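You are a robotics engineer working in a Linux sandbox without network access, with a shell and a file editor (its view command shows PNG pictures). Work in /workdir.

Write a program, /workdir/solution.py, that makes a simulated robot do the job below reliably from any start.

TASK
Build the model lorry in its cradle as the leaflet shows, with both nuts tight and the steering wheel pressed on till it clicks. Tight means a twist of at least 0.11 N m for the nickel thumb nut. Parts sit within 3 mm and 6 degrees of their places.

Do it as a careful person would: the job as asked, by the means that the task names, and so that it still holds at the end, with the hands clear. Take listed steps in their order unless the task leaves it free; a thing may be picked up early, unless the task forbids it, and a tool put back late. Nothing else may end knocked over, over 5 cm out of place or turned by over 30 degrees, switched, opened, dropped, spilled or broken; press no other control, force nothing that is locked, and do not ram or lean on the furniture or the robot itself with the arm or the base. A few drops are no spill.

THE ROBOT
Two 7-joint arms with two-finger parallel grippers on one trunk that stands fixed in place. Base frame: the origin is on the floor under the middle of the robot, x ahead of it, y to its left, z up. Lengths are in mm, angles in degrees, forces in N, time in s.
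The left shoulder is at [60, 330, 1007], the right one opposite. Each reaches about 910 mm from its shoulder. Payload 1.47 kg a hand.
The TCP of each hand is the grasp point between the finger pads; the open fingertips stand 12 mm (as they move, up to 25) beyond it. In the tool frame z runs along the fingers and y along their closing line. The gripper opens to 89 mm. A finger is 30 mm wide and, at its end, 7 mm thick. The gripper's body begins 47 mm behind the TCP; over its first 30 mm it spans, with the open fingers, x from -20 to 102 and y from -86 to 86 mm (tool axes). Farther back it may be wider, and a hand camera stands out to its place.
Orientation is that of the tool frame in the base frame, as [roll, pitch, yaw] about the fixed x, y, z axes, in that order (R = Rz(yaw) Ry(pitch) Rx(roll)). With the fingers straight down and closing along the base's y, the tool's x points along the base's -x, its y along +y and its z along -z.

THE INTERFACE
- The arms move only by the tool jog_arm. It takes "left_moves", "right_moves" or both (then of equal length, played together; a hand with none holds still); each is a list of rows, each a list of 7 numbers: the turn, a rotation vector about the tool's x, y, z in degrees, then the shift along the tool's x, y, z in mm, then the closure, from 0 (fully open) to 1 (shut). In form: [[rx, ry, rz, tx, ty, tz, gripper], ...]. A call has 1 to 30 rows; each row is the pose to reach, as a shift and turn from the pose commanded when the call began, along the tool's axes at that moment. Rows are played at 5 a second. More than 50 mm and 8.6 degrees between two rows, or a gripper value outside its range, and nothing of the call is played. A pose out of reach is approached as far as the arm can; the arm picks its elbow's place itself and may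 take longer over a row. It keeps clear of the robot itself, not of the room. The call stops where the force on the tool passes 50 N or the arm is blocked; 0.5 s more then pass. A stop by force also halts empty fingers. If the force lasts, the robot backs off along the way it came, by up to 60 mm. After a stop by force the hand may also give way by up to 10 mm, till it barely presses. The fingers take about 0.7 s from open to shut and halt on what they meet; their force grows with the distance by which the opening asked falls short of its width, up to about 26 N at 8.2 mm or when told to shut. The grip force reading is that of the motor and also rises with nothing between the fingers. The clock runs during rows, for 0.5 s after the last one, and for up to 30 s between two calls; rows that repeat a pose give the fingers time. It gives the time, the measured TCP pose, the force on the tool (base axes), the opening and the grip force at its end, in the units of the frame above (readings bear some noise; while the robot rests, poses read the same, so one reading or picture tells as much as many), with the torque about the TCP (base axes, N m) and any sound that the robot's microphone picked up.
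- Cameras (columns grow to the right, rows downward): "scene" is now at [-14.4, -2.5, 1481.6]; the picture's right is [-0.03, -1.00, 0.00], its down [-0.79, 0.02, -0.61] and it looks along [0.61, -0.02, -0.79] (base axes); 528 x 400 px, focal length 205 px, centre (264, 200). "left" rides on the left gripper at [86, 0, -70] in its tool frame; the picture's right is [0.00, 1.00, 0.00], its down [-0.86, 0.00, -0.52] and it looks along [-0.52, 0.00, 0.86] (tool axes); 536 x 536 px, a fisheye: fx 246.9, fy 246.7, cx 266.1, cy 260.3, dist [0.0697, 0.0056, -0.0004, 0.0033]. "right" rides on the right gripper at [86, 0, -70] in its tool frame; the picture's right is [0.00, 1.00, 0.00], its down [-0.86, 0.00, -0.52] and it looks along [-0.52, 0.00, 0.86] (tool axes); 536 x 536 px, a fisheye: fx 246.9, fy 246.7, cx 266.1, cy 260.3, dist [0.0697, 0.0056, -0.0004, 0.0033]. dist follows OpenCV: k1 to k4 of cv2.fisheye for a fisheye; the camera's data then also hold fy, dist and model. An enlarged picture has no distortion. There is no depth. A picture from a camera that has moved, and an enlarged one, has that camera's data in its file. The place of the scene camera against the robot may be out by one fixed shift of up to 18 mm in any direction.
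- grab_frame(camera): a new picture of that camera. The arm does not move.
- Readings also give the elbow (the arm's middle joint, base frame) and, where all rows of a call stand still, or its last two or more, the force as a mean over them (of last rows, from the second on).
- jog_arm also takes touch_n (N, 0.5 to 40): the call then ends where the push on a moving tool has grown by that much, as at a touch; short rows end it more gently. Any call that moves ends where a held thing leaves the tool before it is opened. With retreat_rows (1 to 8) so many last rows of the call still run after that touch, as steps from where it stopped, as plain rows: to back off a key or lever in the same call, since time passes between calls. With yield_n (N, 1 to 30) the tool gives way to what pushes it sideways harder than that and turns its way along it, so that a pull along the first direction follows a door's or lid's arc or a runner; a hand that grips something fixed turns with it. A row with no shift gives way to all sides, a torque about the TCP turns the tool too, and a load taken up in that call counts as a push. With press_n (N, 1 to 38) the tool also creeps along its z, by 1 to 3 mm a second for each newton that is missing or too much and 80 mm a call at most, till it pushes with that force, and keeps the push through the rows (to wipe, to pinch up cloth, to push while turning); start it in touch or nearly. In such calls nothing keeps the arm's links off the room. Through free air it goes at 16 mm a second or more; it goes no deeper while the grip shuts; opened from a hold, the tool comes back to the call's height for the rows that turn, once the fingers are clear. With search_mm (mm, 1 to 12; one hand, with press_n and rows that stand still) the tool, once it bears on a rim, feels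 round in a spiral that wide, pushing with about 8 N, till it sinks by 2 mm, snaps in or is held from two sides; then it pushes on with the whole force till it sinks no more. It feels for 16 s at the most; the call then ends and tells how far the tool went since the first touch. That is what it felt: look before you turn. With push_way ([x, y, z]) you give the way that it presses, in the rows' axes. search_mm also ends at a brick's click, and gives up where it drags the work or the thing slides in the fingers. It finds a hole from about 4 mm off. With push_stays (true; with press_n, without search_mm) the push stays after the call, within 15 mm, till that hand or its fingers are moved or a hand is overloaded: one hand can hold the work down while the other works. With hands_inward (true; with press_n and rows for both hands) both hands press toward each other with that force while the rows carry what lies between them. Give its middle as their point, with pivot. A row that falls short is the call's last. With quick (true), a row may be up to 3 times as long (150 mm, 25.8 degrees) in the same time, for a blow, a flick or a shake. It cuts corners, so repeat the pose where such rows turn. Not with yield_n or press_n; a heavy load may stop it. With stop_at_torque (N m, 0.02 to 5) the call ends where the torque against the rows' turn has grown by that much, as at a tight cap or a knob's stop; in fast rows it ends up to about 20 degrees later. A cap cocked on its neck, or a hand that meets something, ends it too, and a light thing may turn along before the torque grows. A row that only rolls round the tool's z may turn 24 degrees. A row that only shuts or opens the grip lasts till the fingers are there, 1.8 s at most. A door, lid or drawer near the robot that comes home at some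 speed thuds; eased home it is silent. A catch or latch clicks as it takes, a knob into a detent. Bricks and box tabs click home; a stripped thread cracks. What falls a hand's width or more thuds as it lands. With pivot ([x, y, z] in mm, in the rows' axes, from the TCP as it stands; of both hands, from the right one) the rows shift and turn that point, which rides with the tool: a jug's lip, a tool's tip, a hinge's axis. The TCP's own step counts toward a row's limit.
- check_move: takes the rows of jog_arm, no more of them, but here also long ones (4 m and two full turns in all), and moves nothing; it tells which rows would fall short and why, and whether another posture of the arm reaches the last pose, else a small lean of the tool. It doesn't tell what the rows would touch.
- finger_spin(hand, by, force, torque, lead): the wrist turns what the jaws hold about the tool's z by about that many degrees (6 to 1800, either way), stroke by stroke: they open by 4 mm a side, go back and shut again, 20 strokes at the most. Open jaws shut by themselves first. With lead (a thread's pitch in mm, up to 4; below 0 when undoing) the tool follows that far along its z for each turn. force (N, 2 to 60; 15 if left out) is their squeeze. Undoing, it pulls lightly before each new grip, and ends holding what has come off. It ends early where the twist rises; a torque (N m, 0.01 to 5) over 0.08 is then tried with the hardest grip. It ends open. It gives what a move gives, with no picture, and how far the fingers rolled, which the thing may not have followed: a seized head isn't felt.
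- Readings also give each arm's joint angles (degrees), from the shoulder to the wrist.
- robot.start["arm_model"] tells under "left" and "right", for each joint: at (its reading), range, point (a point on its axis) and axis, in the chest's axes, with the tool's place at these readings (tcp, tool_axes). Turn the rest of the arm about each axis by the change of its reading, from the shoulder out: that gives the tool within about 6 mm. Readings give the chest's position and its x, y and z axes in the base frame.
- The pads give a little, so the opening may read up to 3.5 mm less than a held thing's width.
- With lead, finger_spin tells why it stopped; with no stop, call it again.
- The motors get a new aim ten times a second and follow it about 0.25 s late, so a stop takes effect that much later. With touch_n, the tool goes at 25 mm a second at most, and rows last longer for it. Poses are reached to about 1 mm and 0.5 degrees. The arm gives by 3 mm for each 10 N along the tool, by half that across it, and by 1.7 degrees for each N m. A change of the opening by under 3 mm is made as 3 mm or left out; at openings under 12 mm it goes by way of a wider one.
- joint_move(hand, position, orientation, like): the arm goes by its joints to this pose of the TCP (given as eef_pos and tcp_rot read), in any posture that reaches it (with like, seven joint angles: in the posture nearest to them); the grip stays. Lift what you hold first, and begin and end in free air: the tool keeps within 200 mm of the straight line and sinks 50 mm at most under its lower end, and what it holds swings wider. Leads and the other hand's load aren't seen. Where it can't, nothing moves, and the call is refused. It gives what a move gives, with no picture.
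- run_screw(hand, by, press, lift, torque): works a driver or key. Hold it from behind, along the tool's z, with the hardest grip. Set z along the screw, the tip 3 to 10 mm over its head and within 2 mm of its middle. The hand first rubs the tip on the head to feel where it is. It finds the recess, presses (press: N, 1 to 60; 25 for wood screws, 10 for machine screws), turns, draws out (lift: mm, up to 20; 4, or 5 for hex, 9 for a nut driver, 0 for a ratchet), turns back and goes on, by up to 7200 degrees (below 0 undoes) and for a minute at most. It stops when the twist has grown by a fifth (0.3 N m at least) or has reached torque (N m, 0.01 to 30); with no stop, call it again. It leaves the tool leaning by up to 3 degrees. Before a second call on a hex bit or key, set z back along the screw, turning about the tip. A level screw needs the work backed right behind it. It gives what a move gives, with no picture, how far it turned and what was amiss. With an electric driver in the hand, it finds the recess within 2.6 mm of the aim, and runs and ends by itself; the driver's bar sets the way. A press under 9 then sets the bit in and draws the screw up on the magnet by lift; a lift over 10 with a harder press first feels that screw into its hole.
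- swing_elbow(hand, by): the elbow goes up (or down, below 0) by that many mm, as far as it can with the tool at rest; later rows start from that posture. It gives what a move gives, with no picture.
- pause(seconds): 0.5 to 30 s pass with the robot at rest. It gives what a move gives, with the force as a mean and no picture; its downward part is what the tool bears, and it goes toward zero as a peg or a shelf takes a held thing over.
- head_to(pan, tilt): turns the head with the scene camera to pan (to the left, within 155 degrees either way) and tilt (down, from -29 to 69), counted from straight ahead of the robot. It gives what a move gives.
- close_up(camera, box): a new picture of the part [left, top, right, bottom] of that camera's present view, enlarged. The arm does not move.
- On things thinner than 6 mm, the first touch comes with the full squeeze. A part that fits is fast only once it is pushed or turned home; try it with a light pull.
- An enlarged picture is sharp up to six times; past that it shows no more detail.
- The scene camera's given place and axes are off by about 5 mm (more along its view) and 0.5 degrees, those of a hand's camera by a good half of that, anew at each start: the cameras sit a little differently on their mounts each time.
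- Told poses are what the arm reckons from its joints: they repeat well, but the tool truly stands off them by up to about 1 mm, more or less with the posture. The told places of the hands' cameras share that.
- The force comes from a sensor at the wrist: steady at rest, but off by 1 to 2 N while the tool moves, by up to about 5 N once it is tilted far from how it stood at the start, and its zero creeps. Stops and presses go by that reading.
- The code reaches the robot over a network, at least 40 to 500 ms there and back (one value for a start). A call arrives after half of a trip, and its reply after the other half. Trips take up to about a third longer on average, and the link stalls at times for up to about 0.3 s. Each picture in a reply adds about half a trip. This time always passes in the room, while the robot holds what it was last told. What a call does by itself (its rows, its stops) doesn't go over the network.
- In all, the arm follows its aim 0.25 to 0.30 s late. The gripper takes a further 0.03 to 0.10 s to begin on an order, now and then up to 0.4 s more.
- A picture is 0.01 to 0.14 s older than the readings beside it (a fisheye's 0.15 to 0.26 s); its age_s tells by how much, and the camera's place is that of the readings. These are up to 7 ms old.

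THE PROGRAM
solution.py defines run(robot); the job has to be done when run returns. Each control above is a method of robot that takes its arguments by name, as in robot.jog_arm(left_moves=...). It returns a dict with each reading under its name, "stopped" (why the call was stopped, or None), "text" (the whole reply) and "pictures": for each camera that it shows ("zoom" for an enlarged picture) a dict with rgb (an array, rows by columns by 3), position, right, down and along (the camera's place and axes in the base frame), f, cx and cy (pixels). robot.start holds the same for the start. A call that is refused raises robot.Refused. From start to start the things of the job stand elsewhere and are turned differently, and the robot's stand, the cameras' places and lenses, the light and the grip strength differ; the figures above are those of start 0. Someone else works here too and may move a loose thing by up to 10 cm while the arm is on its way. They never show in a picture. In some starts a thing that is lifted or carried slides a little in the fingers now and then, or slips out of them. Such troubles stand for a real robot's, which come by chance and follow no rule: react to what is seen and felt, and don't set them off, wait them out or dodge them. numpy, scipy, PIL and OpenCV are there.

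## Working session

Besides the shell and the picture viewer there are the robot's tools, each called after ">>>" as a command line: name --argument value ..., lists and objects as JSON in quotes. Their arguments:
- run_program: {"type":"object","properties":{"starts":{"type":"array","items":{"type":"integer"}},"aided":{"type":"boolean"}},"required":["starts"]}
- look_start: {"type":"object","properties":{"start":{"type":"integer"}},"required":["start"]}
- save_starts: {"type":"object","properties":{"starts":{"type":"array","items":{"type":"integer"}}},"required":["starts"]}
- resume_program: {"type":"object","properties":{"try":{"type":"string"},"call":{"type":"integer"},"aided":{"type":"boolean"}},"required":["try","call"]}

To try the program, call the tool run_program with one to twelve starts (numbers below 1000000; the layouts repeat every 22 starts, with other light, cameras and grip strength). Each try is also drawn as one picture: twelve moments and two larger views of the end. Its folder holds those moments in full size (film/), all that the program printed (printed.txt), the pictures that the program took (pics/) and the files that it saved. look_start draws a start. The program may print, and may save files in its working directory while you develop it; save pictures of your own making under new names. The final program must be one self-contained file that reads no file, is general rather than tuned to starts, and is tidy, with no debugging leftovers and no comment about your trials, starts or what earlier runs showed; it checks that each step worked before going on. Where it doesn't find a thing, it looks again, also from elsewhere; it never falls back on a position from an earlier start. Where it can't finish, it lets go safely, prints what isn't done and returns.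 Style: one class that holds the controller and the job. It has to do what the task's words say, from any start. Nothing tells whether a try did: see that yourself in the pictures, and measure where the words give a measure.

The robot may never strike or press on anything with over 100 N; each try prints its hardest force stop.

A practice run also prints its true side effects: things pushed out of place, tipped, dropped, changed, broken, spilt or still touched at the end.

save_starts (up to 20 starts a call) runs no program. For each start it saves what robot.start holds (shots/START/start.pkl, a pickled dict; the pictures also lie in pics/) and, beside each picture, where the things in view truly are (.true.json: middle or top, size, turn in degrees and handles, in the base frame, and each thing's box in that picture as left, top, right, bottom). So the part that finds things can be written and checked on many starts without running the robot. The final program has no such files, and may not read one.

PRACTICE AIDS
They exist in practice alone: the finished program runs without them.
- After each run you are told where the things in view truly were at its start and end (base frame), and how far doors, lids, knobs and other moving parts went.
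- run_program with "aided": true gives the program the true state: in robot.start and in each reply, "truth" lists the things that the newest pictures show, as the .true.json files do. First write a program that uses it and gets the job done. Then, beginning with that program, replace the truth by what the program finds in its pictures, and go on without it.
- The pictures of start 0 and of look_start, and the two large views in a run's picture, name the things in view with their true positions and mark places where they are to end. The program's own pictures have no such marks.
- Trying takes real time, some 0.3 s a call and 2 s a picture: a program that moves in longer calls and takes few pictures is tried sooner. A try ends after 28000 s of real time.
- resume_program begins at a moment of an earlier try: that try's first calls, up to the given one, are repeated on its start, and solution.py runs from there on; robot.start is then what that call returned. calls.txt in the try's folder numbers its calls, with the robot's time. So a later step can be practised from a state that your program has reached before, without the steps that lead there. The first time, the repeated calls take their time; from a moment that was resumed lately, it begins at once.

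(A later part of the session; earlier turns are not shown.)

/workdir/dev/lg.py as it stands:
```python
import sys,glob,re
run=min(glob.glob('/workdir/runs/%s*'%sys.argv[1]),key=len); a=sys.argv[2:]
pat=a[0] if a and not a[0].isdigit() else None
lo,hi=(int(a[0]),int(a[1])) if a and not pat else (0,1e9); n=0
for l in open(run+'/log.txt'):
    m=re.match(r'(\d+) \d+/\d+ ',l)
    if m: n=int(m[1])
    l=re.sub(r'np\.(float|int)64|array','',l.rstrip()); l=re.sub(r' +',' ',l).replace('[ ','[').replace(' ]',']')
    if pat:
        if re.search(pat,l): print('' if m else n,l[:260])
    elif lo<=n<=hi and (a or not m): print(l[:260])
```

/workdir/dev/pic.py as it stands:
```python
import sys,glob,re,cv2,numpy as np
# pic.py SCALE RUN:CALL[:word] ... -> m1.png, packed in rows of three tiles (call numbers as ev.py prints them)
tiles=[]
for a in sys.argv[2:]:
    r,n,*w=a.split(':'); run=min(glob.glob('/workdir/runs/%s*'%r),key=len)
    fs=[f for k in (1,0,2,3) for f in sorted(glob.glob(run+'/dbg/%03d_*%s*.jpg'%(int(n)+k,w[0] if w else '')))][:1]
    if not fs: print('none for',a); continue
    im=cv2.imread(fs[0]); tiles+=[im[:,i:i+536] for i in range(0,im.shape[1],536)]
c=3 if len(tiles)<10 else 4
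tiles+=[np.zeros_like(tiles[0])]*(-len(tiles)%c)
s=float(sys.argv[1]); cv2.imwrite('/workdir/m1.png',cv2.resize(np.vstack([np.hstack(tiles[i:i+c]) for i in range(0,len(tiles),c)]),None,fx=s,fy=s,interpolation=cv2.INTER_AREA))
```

View /workdir/m1.png

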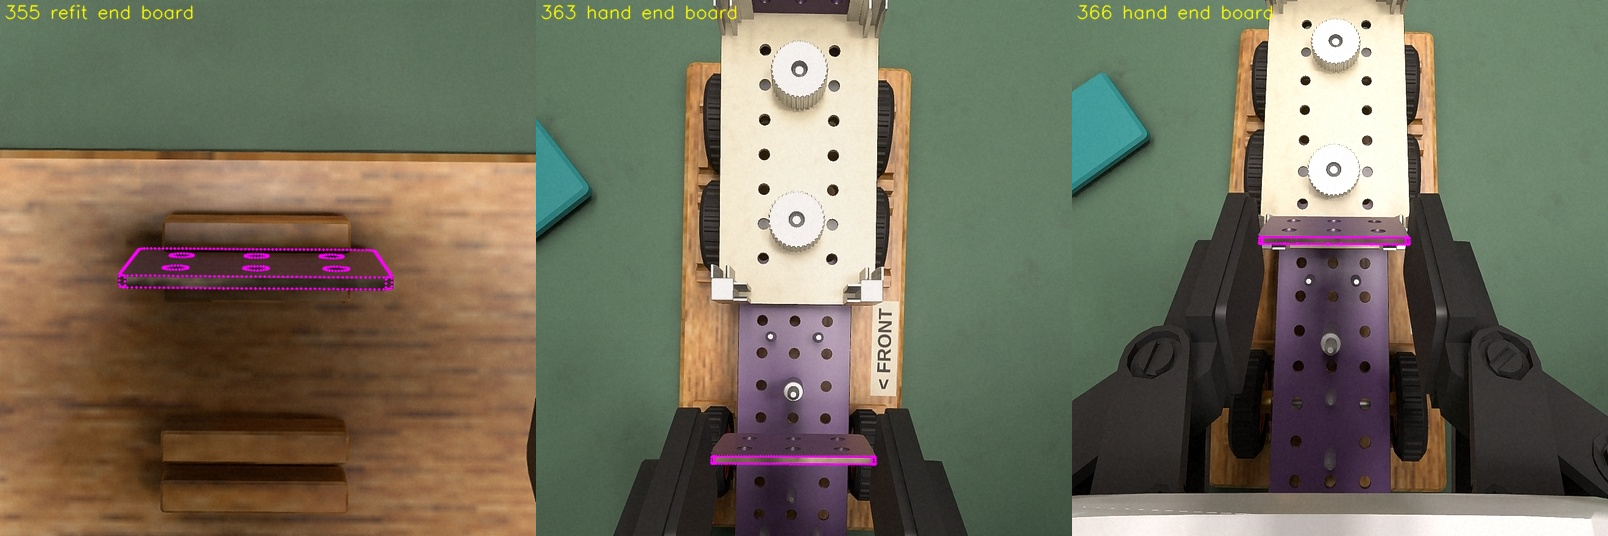

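```bash
cd /workdir; cat > dev/stat1.py <<'E'
import glob,re,collections,numpy as np,sys
d=collections.defaultdict(list)
for f in sorted(glob.glob('runs/04[0-9]_*/log.txt'))+sorted(glob.glob('runs/0[5-9][0-9]_*/log.txt')):
    for l in open(f,errors='ignore'):
        m=re.match(r'\s+(%s) ([a-z ]+) \[([-\d. ]+)\]'%sys.argv[1],l)
        if m: d[m[2]].append((max(map(float,m[3].split()[:int(sys.argv[2])])),f[5:-8]))
for k,v in d.items():
    v.sort(); s=np.array([x for x,_ in v])
    print('%-15s n%3d'%(k,len(s)),np.percentile(s,[10,25,50,90]).round(2),' '.join('%.2f:%s'%(x,r.replace('_start','/')) for x,r in v[:9]))
E
python3 dev/stat1.py placed 4; echo; python3 dev/stat1.py refit 9; echo; python3 dev/stat1.py hand 2
```

```text
wheel set       n 67 [0.59 0.61 0.66 0.71] 0.53:049/19 0.55:045/10 0.55:045/4 0.57:047/10 0.58:041/7 0.58:047/7 0.59:041/7 0.59:047/7 0.59:047/7
chassis         n 18 [0.7  0.72 0.79 0.86] 0.68:045/4 0.68:047/4 0.71:041/7 0.71:047/7 0.71:049/18 0.74:049/18 0.76:045/6 0.77:041/16 0.77:049/18
load bed        n 24 [0.64 0.67 0.69 0.73] 0.60:047/8 0.63:047/4 0.63:049/19 0.65:045/4 0.66:045/6 0.66:049/14 0.67:041/7 0.68:049/14 0.68:049/18
nut             n 71 [0.43 0.5  0.54 0.6 ] 0.11:045/4 0.12:045/4 0.14:045/4 0.41:047/4 0.42:045/6 0.42:045/6 0.43:047/8 0.43:049/18 0.45:049/18
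end board       n 71 [0.61 0.68 0.74 0.84] 0.36:049/17 0.36:049/17 0.41:049/17 0.43:049/17 0.44:049/17 0.54:049/17 0.61:049/18 0.61:049/18 0.62:049/18
side board      n 36 [0.72 0.73 0.77 0.88] 0.68:049/19 0.69:049/19 0.70:049/19 0.72:049/18 0.72:049/18 0.72:049/19 0.73:047/7 0.73:049/18 0.73:049/18
seat            n 13 [0.61 0.65 0.71 0.76] 0.61:045/10 0.61:047/13 0.62:047/8 0.65:045/6 0.65:047/10 0.70:047/11 0.71:045/10 0.71:047/10 0.72:047/7
bonnet          n 10 [0.72 0.74 0.75 0.78] 0.68:047/7 0.73:045/6 0.74:047/11 0.74:047/13 0.75:041/16 0.75:049/17 0.77:045/10 0.77:047/10 0.78:045/1
radiator        n 11 [0.75 0.78 0.79 0.87] 0.75:041/16 0.75:047/7 0.78:045/6 0.78:047/8 0.79:047/13 0.79:049/17 0.80:049/17 0.81:045/1 0.86:047/10
steering wheel  n  6 [0.82 0.83 0.85 0.86] 0.82:049/17 0.83:047/13 0.84:041/16 0.86:047/8 0.86:047/8 0.86:047/8
cab             n 11 [0.69 0.73 0.75 0.83] 0.60:047/7 0.69:045/6 0.73:045/6 0.73:045/6 0.74:047/8 0.75:041/16 0.79:047/11 0.80:047/10 0.80:047/13
roof            n 11 [0.64 0.66 0.73 0.77] 0.61:045/6 0.64:045/6 0.66:041/16 0.67:045/6 0.67:047/7 0.73:047/13 0.75:047/10 0.75:047/8 0.76:049/17

wheel set       n 79 [0.62 0.65 0.7  0.76] 0.03:041/8 0.04:045/6 0.06:049/14 0.59:045/4 0.61:045/4 0.61:047/7 0.61:047/7 0.62:045/10 0.62:045/4
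chassis         n 29 [0.63 0.66 0.7  0.86] 0.60:045/4 0.61:047/2 0.62:047/4 0.63:047/2 0.63:047/2 0.65:045/6 0.65:047/7 0.66:047/2 0.67:047/2
load bed        n 23 [0.57 0.64 0.69 0.81] 0.53:045/4 0.55:045/4 0.56:047/4 0.59:045/4 0.59:045/6 0.62:045/4 0.66:047/13 0.68:041/16 0.68:045/1
nut             n 50 [0.32 0.41 0.54 0.64] 0.08:047/7 0.30:047/7 0.31:047/7 0.32:041/20 0.32:047/7 0.32:047/7 0.32:047/7 0.33:041/20 0.35:045/10
end board       n 49 [0.6  0.78 0.81 0.96] 0.00:041/7 0.43:041/7 0.46:041/8 0.46:041/8 0.47:041/7 0.63:041/7 0.68:049/17 0.69:049/19 0.71:049/19
side board      n 45 [0.46 0.74 0.8  0.96] 0.06:049/18 0.20:049/18 0.23:049/18 0.42:045/6 0.44:049/18 0.50:041/16 0.53:049/18 0.56:041/16 0.69:045/6
seat            n 13 [0.75 0.78 0.8  0.97] 0.72:047/7 0.74:047/8 0.77:047/11 0.78:045/10 0.79:047/10 0.79:047/13 0.80:041/16 0.81:045/1 0.81:045/6
bonnet          n 11 [0.68 0.71 0.75 0.83] 0.63:047/7 0.68:047/7 0.69:045/6 0.73:045/1 0.73:047/11 0.75:041/16 0.79:047/10 0.81:047/13 0.83:045/10
radiator        n 13 [0.81 0.87 0.89 0.91] 0.42:045/6 0.81:045/6 0.82:047/7 0.87:041/16 0.87:047/13 0.88:045/1 0.89:045/1 0.89:045/6 0.90:047/10
steering wheel  n 15 [0.78 0.8  0.83 0.89] 0.73:041/16 0.78:045/1 0.78:047/8 0.79:047/13 0.81:047/13 0.82:047/8 0.83:047/8 0.83:049/17 0.84:047/7
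cab             n 10 [0.73 0.76 0.78 0.84] 0.72:047/7 0.73:047/8 0.76:045/6 0.76:047/10 0.78:041/16 0.79:045/1 0.79:047/13 0.82:047/11 0.82:047/7
roof            n  9 [0.7  0.73 0.76 0.86] 0.68:047/7 0.71:041/16 0.73:047/13 0.76:045/6 0.76:047/10 0.80:045/1 0.81:047/11 0.84:047/8 0.92:049/17

wheel set       n127 [0.51 0.55 0.57 0.62] 0.47:041/7 0.47:047/7 0.48:041/7 0.49:041/7 0.49:045/10 0.49:045/4 0.49:047/4 0.49:047/7 0.49:049/18
chassis         n 35 [0.68 0.72 0.77 0.82] 0.61:045/6 0.65:045/4 0.65:047/4 0.68:041/7 0.69:041/7 0.70:047/7 0.70:049/18 0.72:041/16 0.72:047/7
load bed        n 36 [0.5  0.58 0.62 0.7 ] 0.45:045/4 0.46:045/4 0.48:047/4 0.49:041/8 0.50:047/4 0.51:045/6 0.54:045/6 0.56:049/18 0.58:041/8
nut             n 69 [0.54 0.58 0.62 0.68] 0.29:045/10 0.35:047/7 0.43:047/4 0.45:047/7 0.51:045/4 0.53:047/4 0.54:045/4 0.54:047/10 0.54:049/19
end board       n 69 [0.52 0.58 0.62 0.76] 0.40:045/6 0.42:045/6 0.43:045/6 0.44:045/6 0.48:049/19 0.50:049/19 0.52:047/10 0.52:047/11 0.53:041/7
side board      n 74 [0.44 0.53 0.58 0.7 ] 0.34:049/17 0.35:049/17 0.39:045/1 0.40:047/7 0.40:049/17 0.41:049/17 0.41:049/17 0.44:045/6 0.45:049/17
seat            n 20 [0.54 0.58 0.68 0.75] 0.49:047/7 0.54:047/11 0.54:049/17 0.55:047/10 0.58:045/6 0.58:047/13 0.60:045/10 0.62:047/8 0.66:047/7
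bonnet          n 20 [0.59 0.66 0.7  0.75] 0.55:047/7 0.59:041/16 0.59:045/6 0.65:041/16 0.65:047/7 0.66:045/6 0.68:047/10 0.68:047/8 0.70:045/10
radiator        n 29 [0.64 0.65 0.77 0.84] 0.58:047/7 0.60:045/6 0.63:045/6 0.64:045/6 0.64:045/6 0.64:047/7 0.65:045/6 0.65:045/6 0.65:045/6
steering wheel  n 26 [0.74 0.78 0.8  0.82] 0.68:041/16 0.73:041/16 0.73:047/7 0.75:045/1 0.76:047/7 0.77:045/1 0.78:047/13 0.78:049/17 0.79:045/6
cab             n 18 [0.61 0.69 0.72 0.77] 0.53:047/7 0.55:047/7 0.63:047/8 0.66:041/16 0.69:045/6 0.69:047/13 0.72:041/16 0.72:047/10 0.72:047/10
roof            n 18 [0.51 0.54 0.58 0.66] 0.50:047/7 0.50:047/7 0.52:041/16 0.53:047/10 0.54:047/13 0.55:047/10 0.56:047/13 0.57:047/11 0.58:041/16
```

```bash
cd /workdir; cat src/3_see.py
```

```text
# ---------------------------------------------------------------- finding things in pictures

def lattice(xs, ys, z):
    return np.stack([*np.meshgrid(xs, ys), np.full((len(ys), len(xs)), float(z))], -1)


def sampled(view, image, points):
    """The values of an image that belongs to a view, at a 2-D array of points; 0 outside the picture."""
    pixels = project(view, points.reshape(-1, 3)).reshape(*points.shape[:2], 2)
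    return cv2.remap(image, pixels.astype(np.float32), None, cv2.INTER_LINEAR)


def oblong_mask(half_length, half_width, yaw, size):
    x, y = moved(flat(yaw=-yaw), lattice(*[np.arange(-size, size + 1)] * 2, 0))[..., :2].transpose(2, 0, 1)
    return (np.clip(half_length - abs(x) + 0.5, 0, 1) * np.clip(half_width - abs(y) + 0.5, 0, 1)).astype(np.float32)


def spot_cradle(views, below):
    """The likeliest pose of a wooden oblong of the cradle's size on a green top, some way under a height."""
    xs, ys, best, found = np.arange(100, 1000, 5), np.arange(-800, 800, 5), 0, None
    evidence = [np.float32(coloured(tints, "wood")) - bare for tints, bare in map(tints_of, views)]
    for z in below - np.arange(150, 480, 15):
        plan = sum(sampled(view, image, lattice(xs, ys, z)) for view, image in zip(views, evidence))
        for yaw in range(0, 180, 6):
            inside = oblong_mask(108 / 5, 52 / 5, yaw, 28)
            ring = oblong_mask(120 / 5, 64 / 5, yaw, 28) - inside
            _, score, _, (i, j) = cv2.minMaxLoc(cv2.filter2D(plan, -1, inside / inside.sum() - ring / ring.sum()))
            if score > best:
                best, found = score, flat(xs[i], ys[j], z - 10, yaw)
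    return found


# Bounds of (red / green, blue / green, brightness), as logarithms of their ratios to the table top's.
COLOURS = {
    "black": ((0.10, 0.03, -3.0), (0.35, 0.25, -0.25)),
    "purple": ((0.26, 0.22, -3.0), (0.70, 0.80, 3.0)),
    "red": ((0.45, -0.10, -3.0), (2.50, 0.25, 3.0)),
    "wood": ((0.30, -0.60, -3.0), (0.70, 0.05, 3.0)),
    "brass": ((0.10, -0.90, -3.0), (0.50, -0.16, 3.0)),
    "cream": ((0.13, -0.17, -0.8), (0.33, 0.22, 3.0)),
    "teal": ((-1.0, 0.07, -3.0), (0.04, 0.26, 3.0)),
    "nickel": ((0.12, 0.07, -0.2), (0.32, 0.27, 3.0)),
}


# Glossy things take on the colour beside them, but stay bluer than this.
MIRRORED = {("nickel", "cream"): 0.05, ("purple", "wood"): -0.17}


def coloured(tints, colour):
    """The mask of a colour. Purple paint is glossy, and turns brown where it mirrors wood."""
    mask = cv2.inRange(tints, *COLOURS[colour]) // 255
    mirroring = (tints @ np.float32((1, 0.6, -0.08)) > 0.52) & (tints[..., 0] < 0.85) & (tints[..., 1] > -0.1)
    return mask | mirroring if colour == "purple" else mask & ~mirroring if colour == "wood" else mask


def disc(diameter):
    return cv2.getStructuringElement(cv2.MORPH_ELLIPSE, (int(diameter) | 1,) * 2)


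def logs_of(rgb):
    return np.log(cv2.blur(rgb.astype(np.float32), (3, 3)) + 15)


def tone_of(rgb, usual=None):
    """The table top's colour in a picture, or the usual one if it shows little of the top."""
    logs = logs_of(rgb)
    green = (abs(logs @ (-0.5, 1, -0.5) - 0.21) < 0.09) & (abs(logs @ (1, 0, -1)) < 0.4)
    if usual is not None and green.mean() < 0.15:
        return usual
    return np.median(logs[green] if green.any() else logs[0], axis=0)


def tints_of(view):
    """Each pixel's colour against the table top's, and the mask of the bare top."""
    red, middle, blue = cv2.split(logs_of(view.rgb) - view.tone)
    tints = cv2.merge([red - middle, blue - middle, (red + middle + blue) / 3])
    greyness = np.clip(0.77 * tints[..., 0] + 0.64 * tints[..., 1], -0.06, 0.07)
    return tints, np.hypot(tints[..., 0] - 0.77 * greyness, tints[..., 1] - 0.64 * greyness) < 0.06


def fittings_of(shape):
    small = [number for number, solid in enumerate(shape.solids) if np.ptp(solid, axis=0).max() < 30]
    return SimpleNamespace(solids=[shape.solids[i] for i in small], planes=[shape.planes[i] for i in small])


def weighed(view, kind, things):
    """The view with each pixel's evidence for a thing of the kind (0 to 1), and its distance to what is known there.

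    The kind's colour speaks for it; the colour of the table, or of a known thing where that stands, speaks against it.
    The fingers and the metal fittings of known things tell nothing.
    """
    tints, bare = tints_of(view)
    size, own = view.rgb.shape[1::-1], coloured(tints, kind.colour)
    grid = lattice(*(np.arange(1, length, 3) for length in size), 0)
    mute = view.screens + [(fittings_of(thing.kind.shape), thing.pose) for thing in things if thing.kind in (CRADLE, CHASSIS, BED)]
    screens = mute + [(thing.kind.shape, thing.pose) for thing in things]
    depth, met = (cv2.resize(values.reshape(grid.shape[:2]).astype(np.float32), size, interpolation=cv2.INTER_NEAREST)
                  for values in cast(view.pose[:3, 3], rays_of(view, grid.reshape(-1, 3)[:, :2]), screens))
    against = np.float32(bare)
    for colour in {thing.kind.colour for thing in things}:
        covered = np.isin(met, [number for number, thing in enumerate(things, len(mute)) if thing.kind.colour == colour])
        doubt = (tints[..., 1] > MIRRORED.get((kind.colour, colour), np.inf)) * (0.5 + 0.5 * own)
        against = np.maximum(against, (cv2.dilate(covered.astype(np.uint8), disc(9)) & coloured(tints, colour)) * (1 - doubt))
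    evidence = np.float32(0.5 * own + 0.5 * (1 - against))
    evidence[(cv2.dilate(np.uint8((met >= 0) & (met < len(mute))), disc(9)) > 0) & (evidence > 0)] = 0.5
    mask = cv2.dilate(np.clip(3 * cv2.blur(evidence, (5, 5)) - 0.3, 0.3, 1), disc(view.fx / 28))
    return SimpleNamespace(**{**vars(view), "evidence": evidence, "depth": depth, "mask": mask})


def silhouette(view, shape, T, corner=(0, 0), size=None):
    """The mask of a shape in a view, or in a window of it."""
    mask = np.zeros(view.rgb.shape[:2] if size is None else size, np.uint8)
    for solid in shape.solids:
        pixels = np.rint((project(view, moved(T, solid)) - corner) * 8).astype(np.int32)
        cv2.fillConvexPoly(mask, cv2.convexHull(pixels), 1, shift=3)
    return mask


def outline_match(view, evidence, shape, T, reach):
    """How well the shape's silhouette fits the evidence, and its pose, shifted by up to `reach` mm to fit best."""
    if moved(inverse(view.pose) @ T, shape.corners)[:, 2].min() < 50:
        return 0.0, T
    middle = moved(T, shape.corners.mean(0))
    scale = view.fx / ((middle - view.pose[:3, 3]) @ view.pose[:3, 2])
    pixels, margin, slack = project(view, moved(T, shape.corners)), int(4 * scale) + 1, int(reach * scale)
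    corner = pixels.min(0).astype(int) - margin
    size = pixels.max(0).astype(int) + margin - corner + 2
    inside = silhouette(view, shape, T, corner, size[::-1])
    ring = cv2.dilate(inside, disc(2 * margin)) - inside
    template = inside / max(inside.sum(), 1) - ring / max(ring.sum(), 1)
    window = cv2.warpAffine(evidence, np.c_[np.eye(2), slack - corner], tuple(size + 2 * slack), borderValue=0.25)
    _, score, _, place = cv2.minMaxLoc(cv2.matchTemplate(window, template.astype(np.float32), cv2.TM_CCORR))
    return score, flat(*(on_level(view, project(view, [middle]) + place - slack, middle[2])[0] - middle)) @ T


def make_thing(kind, T, score=1.0):
    return SimpleNamespace(kind=kind, pose=T, score=score, seat=None, done=False, untouched=True)


def patches(view, colour, kind, level):
    """The places over the table of patches in a colour mask that may be things of the kind, the largest first."""
    scale, extent = view.fx / (view.pose[2, 3] - level), np.ptp(kind.shape.corners, axis=0)
    seeds = cv2.morphologyEx(cv2.medianBlur(colour.astype(np.uint8), 3), cv2.MORPH_CLOSE, disc(4 * scale))
    _, _, stats, centres = cv2.connectedComponentsWithStats(seeds)
    areas = stats[:, cv2.CC_STAT_AREA] / scale ** 2
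    return [on_level(view, centres[i], level + extent[2] / 2)[0] for i in np.argsort(-areas)
            if i and 0.05 * extent[0] * max(extent[1], 10) < areas[i] < 10 * kind.size ** 2]


def sightings(view, kinds, level):
    """All that looks like one of the kinds standing on the table: things with a pose and a score."""
    tints, bare = tints_of(view)
    scale = view.fx / (view.pose[2, 3] - level)
    small = cv2.resize(cv2.medianBlur((~bare).astype(np.uint8), 5), None, fx=0.25, fy=0.25, interpolation=cv2.INTER_NEAREST)
    bulky = cv2.resize(cv2.morphologyEx(small, cv2.MORPH_OPEN, disc(150 * scale / 4)), bare.shape[::-1])
    found = []
    for kind in kinds:
        colour = coloured(tints, kind.colour)
        evidence = (0.5 * colour + 0.5 * ~bare).astype(np.float32)
        radius = np.hypot(*np.ptp(kind.shape.corners, axis=0)[:2]) / 2
        yaws = (0,) if kind.spin is UP else np.arange(0, kind.period, np.clip(300 / radius, 6, 15))
        for x, y, _ in patches(view, colour * (1 - bulky), kind, level):
            matches = sorted((outline_match(view, evidence, kind.shape, flat(x, y, level, yaw), radius + 4) for yaw in yaws),
                             key=lambda match: -match[0])
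            others = [m for m in matches if abs(wrap(yaw_of(m[1]) - yaw_of(matches[0][1]), kind.period)) > 60]
            for match, T in matches[:1] + others[:1]:
                if match > max(0.35, 0.8 * matches[0][0]):
                    _, T = outline_match(view, evidence, kind.shape, T, 6)
                    T, _ = search(kind.shape, T, [view], (3, 3, 0, 0, 0, 8 * (len(yaws) > 1)), pitch=0.8)
                    T, score = refine(kind.shape, T, [view], (2, 2, 0, 0, 0, 4), grain=0.4)
                    match, _ = outline_match(view, evidence, kind.shape, T, 0)
                    found.append(make_thing(kind, T, match * (score + 0.3)))
    return found


def righted(kind, T):
    """Of the poses that leave a thing as it is, the most upright one, with its axis of pinching level if it is round."""
    poses = T @ kind.alike
    if kind.spin is not None:
        poses = combined(poses, turns(kind.spin, np.arange(-7, 8), kind.middle[2]))
    return poses[np.argmax(poses[:, 2, 2] + 0.01 * abs(poses[:, 2, 0]) * (kind.spin is UP))]


def distance_between(kind, one, other):
    """How far a thing's corners move, on average, from one pose to the other or its like."""
    corners = np.c_[kind.shape.corners, np.ones(len(kind.shape.corners))].T
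    return np.linalg.norm((one - other @ kind.alike) @ corners, axis=1).mean(1).min()


def sits(kind, T, goal):
    """Whether a thing at T is on a goal: not beside it, not turned, and nowhere too high."""
    error = min(inverse(goal) @ T @ kind.alike, key=lambda offset: np.linalg.norm(turn_of(offset)))
    shifts = moved(error, kind.shape.corners) - kind.shape.corners
    LOG('   sits', error[:3, 3], turn_of(error), 'aside %.1f rise %.1f' % (np.linalg.norm(shifts[:, :2].mean(0)), shifts[:, 2].max()))
    return np.linalg.norm(shifts[:, :2].mean(0)) < 2.2 and np.linalg.norm(turn_of(error)) < 9 and shifts[:, 2].max() < 1.8


def leads_in(view, kind, top, ignored):
    """Where, over the points of a top and off the ignored ones, a weighed view shows most evidence for the kind."""
    level, leads = top[0, 2], []
    scale = view.fx / (view.pose[2, 3] - level)

    def pixels_of(points):
        return project(view, points[moved(inverse(view.pose), points)[:, 2] > 80]).astype(np.int32)

    wanted = cv2.fillConvexPoly(np.zeros_like(view.evidence), cv2.convexHull(pixels_of(top)), 1)
    wanted = cv2.dilate(wanted, np.ones((int(90 * scale),) * 2))
    for pixel in pixels_of(ignored).tolist():
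        cv2.circle(wanted, pixel, int(12 * scale), 0, -1)
    solid = cv2.blur(wanted * (view.evidence > 0.75), (5, 5)) ** 4
    for _ in range(3):
        amount = cv2.filter2D(solid, -1, np.float32(disc(kind.size * scale)), borderType=cv2.BORDER_CONSTANT)
        _, most, _, pixel = cv2.minMaxLoc(amount)
        if most < 12 * scale ** 2:
            break
        patch = solid * cv2.circle(np.zeros_like(solid), pixel, int((kind.size / 2 + 8) * scale), 1, -1)
        row, column = np.rint(center_of_mass(patch)).astype(int)
        ray = rays_of(view, (column, row))[0]
        leads.append(view.pose[:3, 3] + ray * (min(view.depth[row, column], (level - view.pose[2, 3]) / ray[2]) - 10))
        solid -= patch
    return leads


def volume_of(views, screens, ticks, level):
    """For each cell of a lattice, how much weighed views speak for (up to 1) or against (below 0) the thing being there."""
    cells = np.stack(np.meshgrid(*ticks, indexing="ij"), -1)
    points, pros, cons = cells.reshape(len(ticks[0]), -1, 3), 0, 0
    for view in views:
        covered = sampled(view, np.minimum(view.depth, 1e4), points) < np.linalg.norm(points - view.pose[:3, 3], axis=2) - 1.5
        vote = sampled(view, np.float32(np.interp(view.evidence, (0, 0.25, 0.5, 1), (-1, -0.1, 0, 1))), points) * ~covered
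        pros, cons = pros + np.maximum(vote, 0), cons + np.maximum(-vote, 0)
    volume = ((pros * 0.15 ** cons - 0.4 * cons) / len(views)).reshape(cells.shape[:3])
    volume[cells[..., 2] < level - 1] = -0.6
    for shape, T in screens:
        for solid, faces in zip(shape.solids, shape.planes):
            block = tuple(slice(*np.searchsorted(tick, (values.min(), values.max()))) for tick, values in zip(ticks, moved(T, solid).T))
            volume[block][(moved(inverse(T), cells[block]) @ faces[:, :3].T + faces[:, 3] < -1).all(-1)] = -0.6
    return volume


def best_shifts(volume, clouds):
    """For each cloud of offsets in cells, the cell round which it gathers the most of a volume."""
    offsets = np.rint(clouds).astype(int)
    margin = abs(offsets).max()
    windows = sliding_window_view(np.pad(volume, margin, constant_values=-0.4), volume.shape)
    return np.array([np.unravel_index(sum(windows[tuple(cell)] for cell in cloud + margin).argmax(), volume.shape) for cloud in offsets])


def climb(volume, points, frames, places, spreads, tilting):
    """Move poses of points, in a volume's cells, by shrinking random steps to where they gather most; the best first."""
    gyration, random = np.sqrt(points.var(0).sum() - points.var(0)), np.random.default_rng(0)
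    for spread in spreads:
        smooth = gaussian_filter(volume, max(0.6 * spread, 0.6))
        for _ in range(9):
            steps = random.normal(size=(2, len(places), 20, 3)) * spread * np.linspace(0, 1, 20)[:, None]
            swings, vertical = steps[0] / gyration, frames[:, None, 2]
            if not tilting:
                swings = vertical * (swings * vertical).sum(2, keepdims=True)
            frames = frames[:, None] @ Rotation.from_rotvec(swings.reshape(-1, 3)).as_matrix().reshape(-1, 20, 3, 3)
            places = places[:, None] + steps[1]
            index = np.moveaxis(np.rint(frames @ points.T + places[..., None]).astype(int), 2, 0)
            scores = smooth.ravel()[np.ravel_multi_index(index, smooth.shape, mode="clip")].mean(-1)
            best = np.arange(len(places)), scores.argmax(1)
            frames, places, scores = frames[best], places[best], scores[best]
    return [(frames[i], places[i]) for i in np.argsort(-scores)]


def gap_below(kind, T, screens, level):
    """How far a thing could fall till it meets the table or a screen."""
    points = moved(T, kind.shape.cloud[::3])
    eye = points.mean(0) + 1e4 * UP
    distance = np.linalg.norm(points - eye, axis=1)
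    return min((cast(eye, (points - eye) / distance[:, None], screens)[0] - distance).min(), points[:, 2].min() - level)


def rough_poses(kind, views, screens, place, level):
    """Poses in which a thing near a place lies within the evidence of all views: tilted any way, and on each of its sides."""
    cell, half = max(1.3, kind.size / 50), kind.size / 2 + 45
    corner = np.array([place[0] - half, place[1] - half, level - 4.5 * cell])
    ticks = [np.arange(start, start + length, cell) for start, length in zip(corner, (2 * half, 2 * half, 135))]
    volume = volume_of(views, screens, ticks, level)
    volume = 0.25 * volume + 0.75 * maximum_filter(volume, 3)
    middle = kind.shape.cloud.mean(0)
    points = (np.random.default_rng(0).permutation(kind.shape.cloud)[:150] - middle) / cell
    sides = np.concatenate([turns(AHEAD, (0, 90, 180, 270)), turns(LEFT, (90, 270))])
    frames = combined(turns(UP, range(0, 360, 15)), sides)[:, :3, :3]
    coarse = gaussian_filter(maximum_filter(volume, 2), 1)[::3, ::3, ::3]
    places = 3.0 * best_shifts(coarse, points[:50] @ frames.transpose(0, 2, 1) / 3)
    spreads, poses = (kind.size / cell / 20, kind.size / cell / 40, 0.4), []
    for tilting, wanted, group in [(False, 2, slice(side, None, 6)) for side in range(6)] + [(True, 8, slice(None))]:
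        wanted += len(poses)
        for frame, position in climb(volume, points, frames[group], places[group], spreads, tilting)[:60 if tilting else 8]:
            T = righted(kind, np.block([[frame, (corner + cell * position - frame @ middle)[:, None]], [np.eye(4)[3]]]))
            gap = 0 if tilting else gap_below(kind, T, screens, level)
            T = flat(z=-gap * (-5 < gap < 9)) @ T
            if all(distance_between(kind, T, other) > max(2.5, kind.size / 25) for other in poses):
                poses.append(T)
            if len(poses) == wanted:
                break
    return poses


def depth_in(kind, T, screens, level):
    """How deep a thing would be in the table or in a screen."""
    points = moved(T, kind.shape.cloud)
    depths = [-(moved(inverse(frame), points[::3]) @ faces[:, :3].T + faces[:, 3]).max(1).min()
              for shape, frame in screens for faces in shape.planes]
    return max([level - points[:, 2].min(), *depths])


def levelled(kind, T):
    """The pose, turned about the thing's middle till the side that faces down most is level."""
    down = min(kind.sides @ T[:3, :3].T, key=lambda normal: normal[2])
    middle, axis = moved(T, kind.middle), np.cross(UP, down)
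    return pose(middle, axis / (np.linalg.norm(axis) + 1e-9) * tilt_of(-down)) @ flat(*-middle) @ T


def locate(kind, views, screens, place, level, guesses=()):
    """The thing of the kind, any way up, that fits weighed views of a place best; level poses are likelier."""
    def tried(T, tilting=True, grains=(0.6, 0.4, 0.25)):
        freedom = np.array([1, 1, 1, turn * tilting, turn * tilting, turn])
        for grain in grains:
            T, score = refine(kind.shape, T, views, freedom * grain * 8, screens, grain)
        match = np.mean([outline_match(view, view.evidence, kind.shape, T, 0)[0] for view in views])
        resting = depth_in(kind, T, screens, level) < 3 and gap_below(kind, T, screens, level) < 4
        return make_thing(kind, T, (match + 0.3) * score * (1 if resting else 0.75) * (1 if tilting else 1.12))

    def best(things):
        return max(things, key=lambda thing: thing.score)

    turn = np.degrees(6 / kind.size)
    poses = [search(kind.shape, T, views, (12, 12, 0, 0, 0, 3), screens, 0.8)[0] for T in guesses
             if np.linalg.norm((moved(T, kind.middle) - place)[:2]) < kind.size / 2 + 30]
    found = sorted(map(tried, poses + rough_poses(kind, views, screens, place, level)), key=lambda thing: -thing.score)[:3]
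    found += [tried(found[0].pose @ turns(axis, [180], kind.middle[2])[0]) for axis in np.eye(3)]
    free, flush = best(found), best(tried(levelled(kind, thing.pose), False) for thing in found)
    thing = best([free, flush])
    T = righted(kind, tried(thing.pose, thing is free, [0.15]).pose)
    height = moved(T, kind.shape.corners)[:, 2].min() - level
    return make_thing(kind, flat(z=-height * (thing is flush and abs(height) < 2)) @ T, thing.score)


def overlap(one, other):
    """The share of the smaller one's footprint that two things have in common."""
    hulls = [cv2.convexHull(moved(thing.pose, thing.kind.shape.corners)[:, :2].astype(np.float32)) for thing in (one, other)]
    return cv2.intersectConvexConvex(*hulls)[0] / min(map(cv2.contourArea, hulls))


def lay_of_the_table(views, things, middle, cell=8):
    """Points that bound whatever stands on the table besides the things, and points well inside its free top."""
    xs, ys = (np.arange(-700, 701, cell) + middle[i] for i in (0, 1))
    bare = [cv2.morphologyEx(tints_of(view)[1].astype(np.uint8), cv2.MORPH_OPEN, disc(7)) for view in views]
    known = [np.max([silhouette(view, thing.kind.shape, thing.pose) for thing in things], axis=0) for view in views]
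    explained = [a | cv2.dilate(b, disc(11 if view.dist is None else 5)) for a, b, view in zip(bare, known, views)]

    def shown(masks, z):
        points = lattice(xs, ys, z)
        return np.max([sampled(view, 255 * mask, points) > 250 for view, mask in zip(views, masks)], axis=0).astype(np.uint8)

    _, labels = cv2.connectedComponents(cv2.morphologyEx(shown(bare, middle[2]), cv2.MORPH_OPEN, disc(3)))
    main = np.argwhere(labels == np.bincount(labels[labels > 0]).argmax())[:, ::-1].astype(np.float32)
    table = cv2.fillConvexPoly(np.zeros(labels.shape, np.uint8), np.rint(cv2.boxPoints(cv2.minAreaRect(main))).astype(np.int32), 1)
    standing = cv2.morphologyEx(cv2.erode(table, disc(5)) * (1 - shown(explained, middle[2])), cv2.MORPH_OPEN, disc(3))
    free = lattice(xs, ys, middle[2])[cv2.erode(table * (1 - standing), disc(11)) > 0]
    points = []
    for z in middle[2] + np.arange(cell, 330, cell):
        above = standing * (1 - shown(explained, z))
        points.append(lattice(xs, ys, z)[standing > cv2.erode(above, disc(3))])
        standing = above
    return np.vstack(points), free
```

```bash
cd /workdir; python3 dev/lg.py 049_start17 643 690 | grep -a -v -E '^[0-9]+ [0-9]+/[0-9]+ jog' | cut -c1-200 | head -50; python3 dev/ev.py 049_start17 440 646 | grep -a -v -E 'sits|placed' | cut -c1-200
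```

```text
 lorry 0.63 [-0.34 0.62 0.24] [0.02 0. 0.07]
 placed end board [0.76 0.76 0.75 0.73]
 sits [0.23 0.52 0.23] [-0.15 -0.09 0.11] aside 0.6 rise 0.3
plan side board ('right', 'c10.5 w1', 'tip', ([6.11, -0. , 8.83]), ([-39.4 , 50.02, -0.15]), ([135.95, -40. , 0.]), 'goal 0 room 8.9')
 refit side board [0.69 0.69 0.68] [-0.25 -0.78 -0.09] 1.08
plan side board ('right', 'c10.3 w1', 'tip', ([6.11, -0. , 8.83]), ([-38.32, 50.02, -0.15]), ([135.95, -40. , 0.]), 'goal 0 room 8.9')
grasp [-0.38 -0.15 0.15] [-0.39 0.02 -0.05] 2.1
 truth in hand [-22.77 1.12 49.33] tilt 0
 apparent 0.81
 hand side board [0.34 0.34] [0.03 -0.19 0.01] [0.02 -0.02 0.03]
 lorry 0.64 [1.13 -0.51 0.9] [0.02 0.03 -0.13]
error [-31.86 30.6] [0.16 0.07 -0.03]
 truth in hand [-23.15 0.64 48.62] tilt 0
 apparent 2.21
 hand side board [0.4 0.38] [0.06 -0.02 0.01] [0.02 0.01 0.03]
 lorry 0.62 [0.06 0.04 0.28] [0.11 0.1 -0.03]
error [0.18 0.45] [0.17 0.06 0.]
hover [-0.02 0.15] [0.13 0.03 0.13]
step 15.4 1.7 [-0.13 -0.13]
side (0, 1) 15.4
step 15.4 2.1 [-0.07 -0.09]
step 15.0 4.1 [-0.1 -0.12]
side (-1, 0) 15.0
step 15.5 2.2 [-0.07 -0.12]
side (1, 0) 15.5
step 15.4 2.2 [-0.09 -0.07]
step 15.1 3.8 [-0.13 -0.17]
side (0, -1) 15.1
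step 15.4 2.3 [-0.09 -0.03]
step 15.1 3.8 [-0.12 -0.12]
side (-1, 1) 15.1
step 15.3 2.0 [-0.09 -0.08]
step 15.0 3.7 [-0.14 -0.15]
side (1, 1) 15.0
step 15.4 1.8 [-0.15 -0.13]
down 15.4 [2.02 0.45 15.75]
 truth in hand [-21.91 0.05 50.2] tilt 0
 apparent 2.02
 hand side board [0.35 0.32] [0.05 -0.03 0.01] [0.01 -0. 0.02]
 lorry 0.66 [0.01 0.04 -0.3] [0.01 0.04 0.04]
error [-32.87 32.32] [0.15 0.07 0.08]
 truth in hand [-22.72 0.98 48.38] tilt 0
 apparent 2.37
 hand side board [0.41 0.39] [0.05 0. 0.01] [0.02 -0.01 0.03]
 lorry 0.6 [0.13 0.01 0.07] [0.03 0.1 -0.01]
error [-0.05 -0.34] [0.16 0.09 0.07]
440 plan side board (right, c25.4 w28, tip, [-32.83, -11.62, 14], [62.18, 50, 0], [-129.58, -40, -0], goal 2 room 7.2) (+2)
443 refit side board [0.91 0.91 0.91] [-0.08 0.59 -0.08] 0.36
443 plan side board None 
443 SETBACK no hold suits the side board
445 plan side board (right, c21.6 w28, tip, [23.03, -9.89, 14], [62.54, 40, 0], [62.54, 40, 0], goal 0 room 3.4) (+3)
447 refit side board [0.93 0.93 0.93] [0.04 0.09 0.09] -0.06
447 plan side board (right, c21.1 w28, tip, [23.03, -9.89, 14], [62.48, 40, 0], [62.54, 40, 0], goal 0 room 3.5) 
453 grasp [0.15 0.33 -1.03]
455 INJECT side board height 44.0 w 0.0
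456 SETBACK the side board slipped out of the fingers
461 search side board [[765.11, 19.46, 749.73], [853.67, 102.03, 749.13], [604.1, -54.39, 802.62]]
470 locate side board 1.04 [763.2 17.26 740.37] 90.0
482 REACH row 1'}

483 joint_move
478 plan side board (right, c25.3 w28, tip, [-32.83, -11.62, 14], [58.46, 50, 0], [-129.58, -40, -0], goal 2 room 9.0) (+2)
483 unwound [-115 7 137 106 -5 79 4] [14 -5 4 106 0 79 -0]
485 refit side board [0.87 0.87 0.87] [0.14 0.84 -0.15] 0.31
485 plan side board None 
485 SETBACK no hold suits the side board
487 plan side board (right, c21.8 w28, tip, [23.03, -9.89, 14], [58.77, 40, 0], [-76.23, 40, -0], goal 1 room 4.4) (+3)
489 refit side board [0.94 0.94 0.94] [-0.09 -0.48 -0.02] -0.07
489 plan side board (right, c22.0 w28, tip, [23.03, -9.89, 14], [58.7, 40, 0], [-76.23, 40, -0], goal 1 room 4.8) 
495 grasp [-0.68 0.44 -1.36]
503 search side board [[554.66, -247.21, 749.73], [593.63, -105.64, 791.66]]
512 locate side board 1.12 [554.68 -247.04 740.37] 90.0
518 REACH row 1'}

519 joint_move
519 unwound [94 -11 -60 106 -9 80 8] [27 -5 1 106 0 79 -0]
524 plan side board (right, c20.4 w28, tip, [-8.66, -5.45, 14], [103.94, -20, 0], [50.42, 70, 0], goal 2 room 20.0) (+2)
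527 refit side board [1.01 1.01 1.01] [0.36 -0.82 -0.11] -0.07
527 plan side board (right, c20.7 w28, tip, [-8.66, 5.45, 14], [103.86, -20, 0], [50.42, 70, 0], goal 2 room 20.0) 
533 grasp [-0.37 0.12 -0.79]
566 down 5.5
600 down 5.1
615 down -0.3
619 search side board [[597.9, -61.61, 801.03]]
628 locate side board 0.13 [598.08 -70.62 782.95] 78.87
637 locate side board 0.61 [774.41 -203.19 790.61] 89.98
643 plan side board (right, c10.5 w1, tip, [6.11, -0, 8.83], [-39.4, 50.02, -0.15], [135.95, -40, 0], goal 0 room 8.9) 
646 refit side board [0.69 0.69 0.68] [-0.25 -0.78 -0.09] 1.08
```

```bash
cd /workdir; ls runs/049_start17/dbg | grep -E '^(63|64|65).*jpg' | tr '\n' ' '; python3 dev/pic.py 0.8 049_start17:637:locate 049_start17:646:refit 049_start17:654:hand 049_start17:657:hand
```

```text
638_locate_side_board.jpg 641_lorry.jpg 641_placed_end_board.jpg 644_lorry.jpg 644_placed_end_board.jpg 647_refit_side_board.jpg 656_hand_side_board.jpg 656_lorry.jpg 659_hand_side_board.jpg 659_lorry.jpg 
```

View /workdir/m1.png

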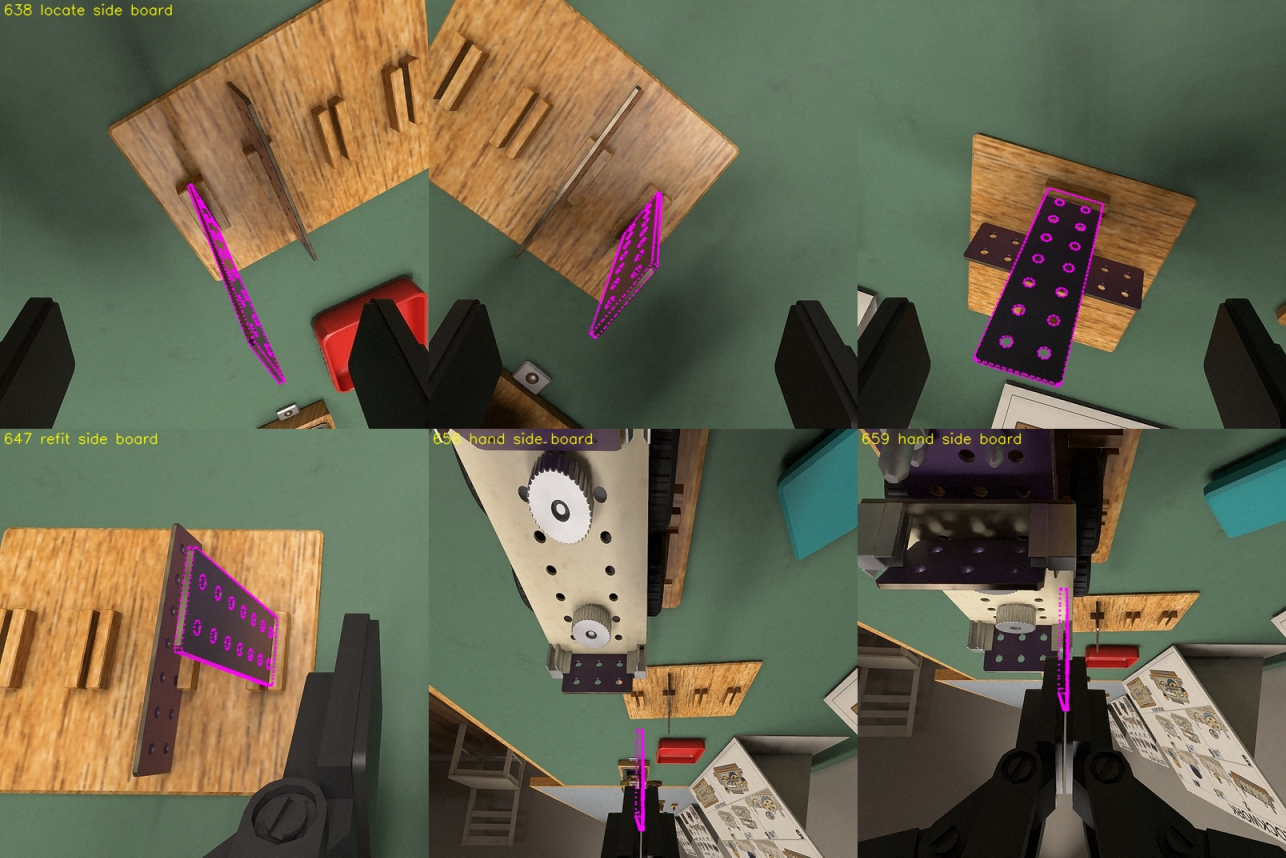

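```bash
cd /workdir; python3 dev/lg.py 049_start17 646 656 | cut -c1-200; grep -a -h -B12 -A3 SLID runs/04[5-9]*/log.txt | grep -a -E 'truth in hand|SLID|  hand |grasp' | cut -c1-150 | grep -a -B2 -A1 SLID | head -80
```

```text
646 791/1507 jog_a r 15 [708.7, -224.7, 866.1] [-179.7, -50.1, -39.5] w 12.5 F [-1.1, 0.9, -0.5] [71, 57, -64, 108, 7, 17, 66]
 refit side board [0.69 0.69 0.68] [-0.25 -0.78 -0.09] 1.08
plan side board ('right', 'c10.3 w1', 'tip', ([6.11, -0. , 8.83]), ([-38.32, 50.02, -0.15]), ([135.95, -40. , 0.]), 'goal 0 room 8.9')
648 795/1511 jog_a r 2 [707.9, -224.7, 875.3] [-179.7, -50.1, -39.5] w 12.5 F [-1.6, 0.9, -0.1] [72, 56, -65, 108, 6, 18, 66]
649 796/1513 jog_a r 6 [756.6, -189.3, 845.1] [-179.8, -50.0, -38.4] w 18.5 F [-1.0, 0.9, -0.6] [63, 64, -59, 92, 8, 23, 68]
650 796/1516 jog_a r 2 {'touch_n': 3} [755.3, -188.7, 805.7] [-179.8, -50.0, -38.4] w 18.5 F [-1.0, 0.6, 0.1] [62, 68, -57, 91, 8, 20, 70]
651 797/1518 jog_a r 3 {'touch_n': 3} [755.7, -188.5, 801.6] [-179.8, -50.0, -38.4] w 18.5 F [-1.2, 1.1, -0.6] [62, 68, -57, 91, 8, 20, 70]
652 798/1520 jog_a r 2 [755.6, -188.6, 800.8] [-179.7, -50.0, -38.4] w 2.1 F [-1.2, 0.7, -0.1] [62, 68, -57, 91, 8, 20, 70]
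grasp [-0.38 -0.15 0.15] [-0.39 0.02 -0.05] 2.1
653 800/1522 jog_a r 3 [755.6, -188.0, 846.9] [-179.8, -50.1, -38.4] w 2.1 F [-1.0, 0.3, 0.3] [64, 64, -59, 92, 7, 23, 68]
654 803/1528 jog_a r 30 [667.2, -91.9, 908.4] [-179.5, 39.8, 136.6] w 2.1 F [-0.7, 0.7, -0.6] [40, 33, -10, 90, -42, 55, -80]
655 804/1530 jog_a r 2 [668.2, -92.0, 908.2] [-179.9, 40.1, 135.8] w 2.1 F [-1.0, 0.7, -0.4] [40, 33, -10, 89, -42, 55, -80]
 truth in hand [-22.77 1.12 49.33] tilt 0
 apparent 0.81
 hand side board [0.34 0.34] [0.03 -0.19 0.01] [0.02 -0.02 0.03]
 lorry 0.64 [1.13 -0.51 0.9] [0.02 0.03 -0.13]
error [-31.86 30.6] [0.16 0.07 -0.03]
   truth in hand [-0.43  0.74 25.01] tilt 0
   truth in hand [-0.9   1.11 25.16] tilt 0
   apparent 0.97 SLID
   hand nut [0.33 0.54] [-3.96  0.52  5.58] [-0.   -1.62 -0.  ]
grasp [-0.67 -0.21  0.78] [-0.16 -0.1  -0.19] 35.6
   truth in hand [-17.22  -1.11  12.02] tilt 16
   apparent 1.73 SLID
   hand radiator [0.45 0.6 ] [-9.25  0.45 -0.03] [ -0.01 -17.14   0.01]
--
   truth in hand [ 148.34 -250.61  109.24] tilt 0
   truth in hand [ 148.2  -250.95  108.65] tilt 0
   apparent 2.31 SLID
   hand nut [0.26 0.6 ] [0.37 0.24 4.35] [-0.   -0.72  0.  ]
grasp [0.66 0.61 1.21] [ 0.1   0.   -0.29] 31.9
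   truth in hand [ 6.13 -1.58 19.93] tilt 2
   apparent 1.97 SLID
   hand seat [0.52 0.7 ] [-0.07 -0.02  2.6 ] [ 0.  -2.6 -0. ]
   truth in hand [12.85 -0.39 14.92] tilt 0
   apparent 1.44 SLID
   hand radiator [0.54 0.77] [ 0.36 -0.02  4.09] [-0.    0.92  0.  ]
--
   truth in hand [ 91.7  -12.23  56.99] tilt 0
   truth in hand [ 91.78 -12.15  56.63] tilt 0
   apparent 2.5 SLID
   hand nut [0.16 0.53] [-1.08  0.41  5.77] [-0.   -0.81  0.  ]
   truth in hand [ 74.24 -31.96  51.56] tilt 9
   truth in hand [ 73.8  -32.13  51.29] tilt 9
   apparent 2.03 SLID
   hand nut [0.23 0.65] [0.73 0.07 3.47] [-0.   -5.76 -0.  ]
grasp [-0.12 -0.05  0.1 ] [-0.1   0.2  -0.12] 36.0
   truth in hand [12.71  1.29 19.01] tilt 0
   apparent 2.1 SLID
   hand radiator [0.34 0.58] [-1.02 -0.13  7.21] [-0.01  0.32  0.  ]
grasp [-0.12 -0.58 -0.17] [ 0.19 -0.    0.19] 42.1
   truth in hand [-3.58 -0.23 29.5 ] tilt 0
   apparent 4.07 SLID
   hand end board [0.68 0.85] [-7.48  0.18 -2.27] [ -0.   -14.11   0.01]
```

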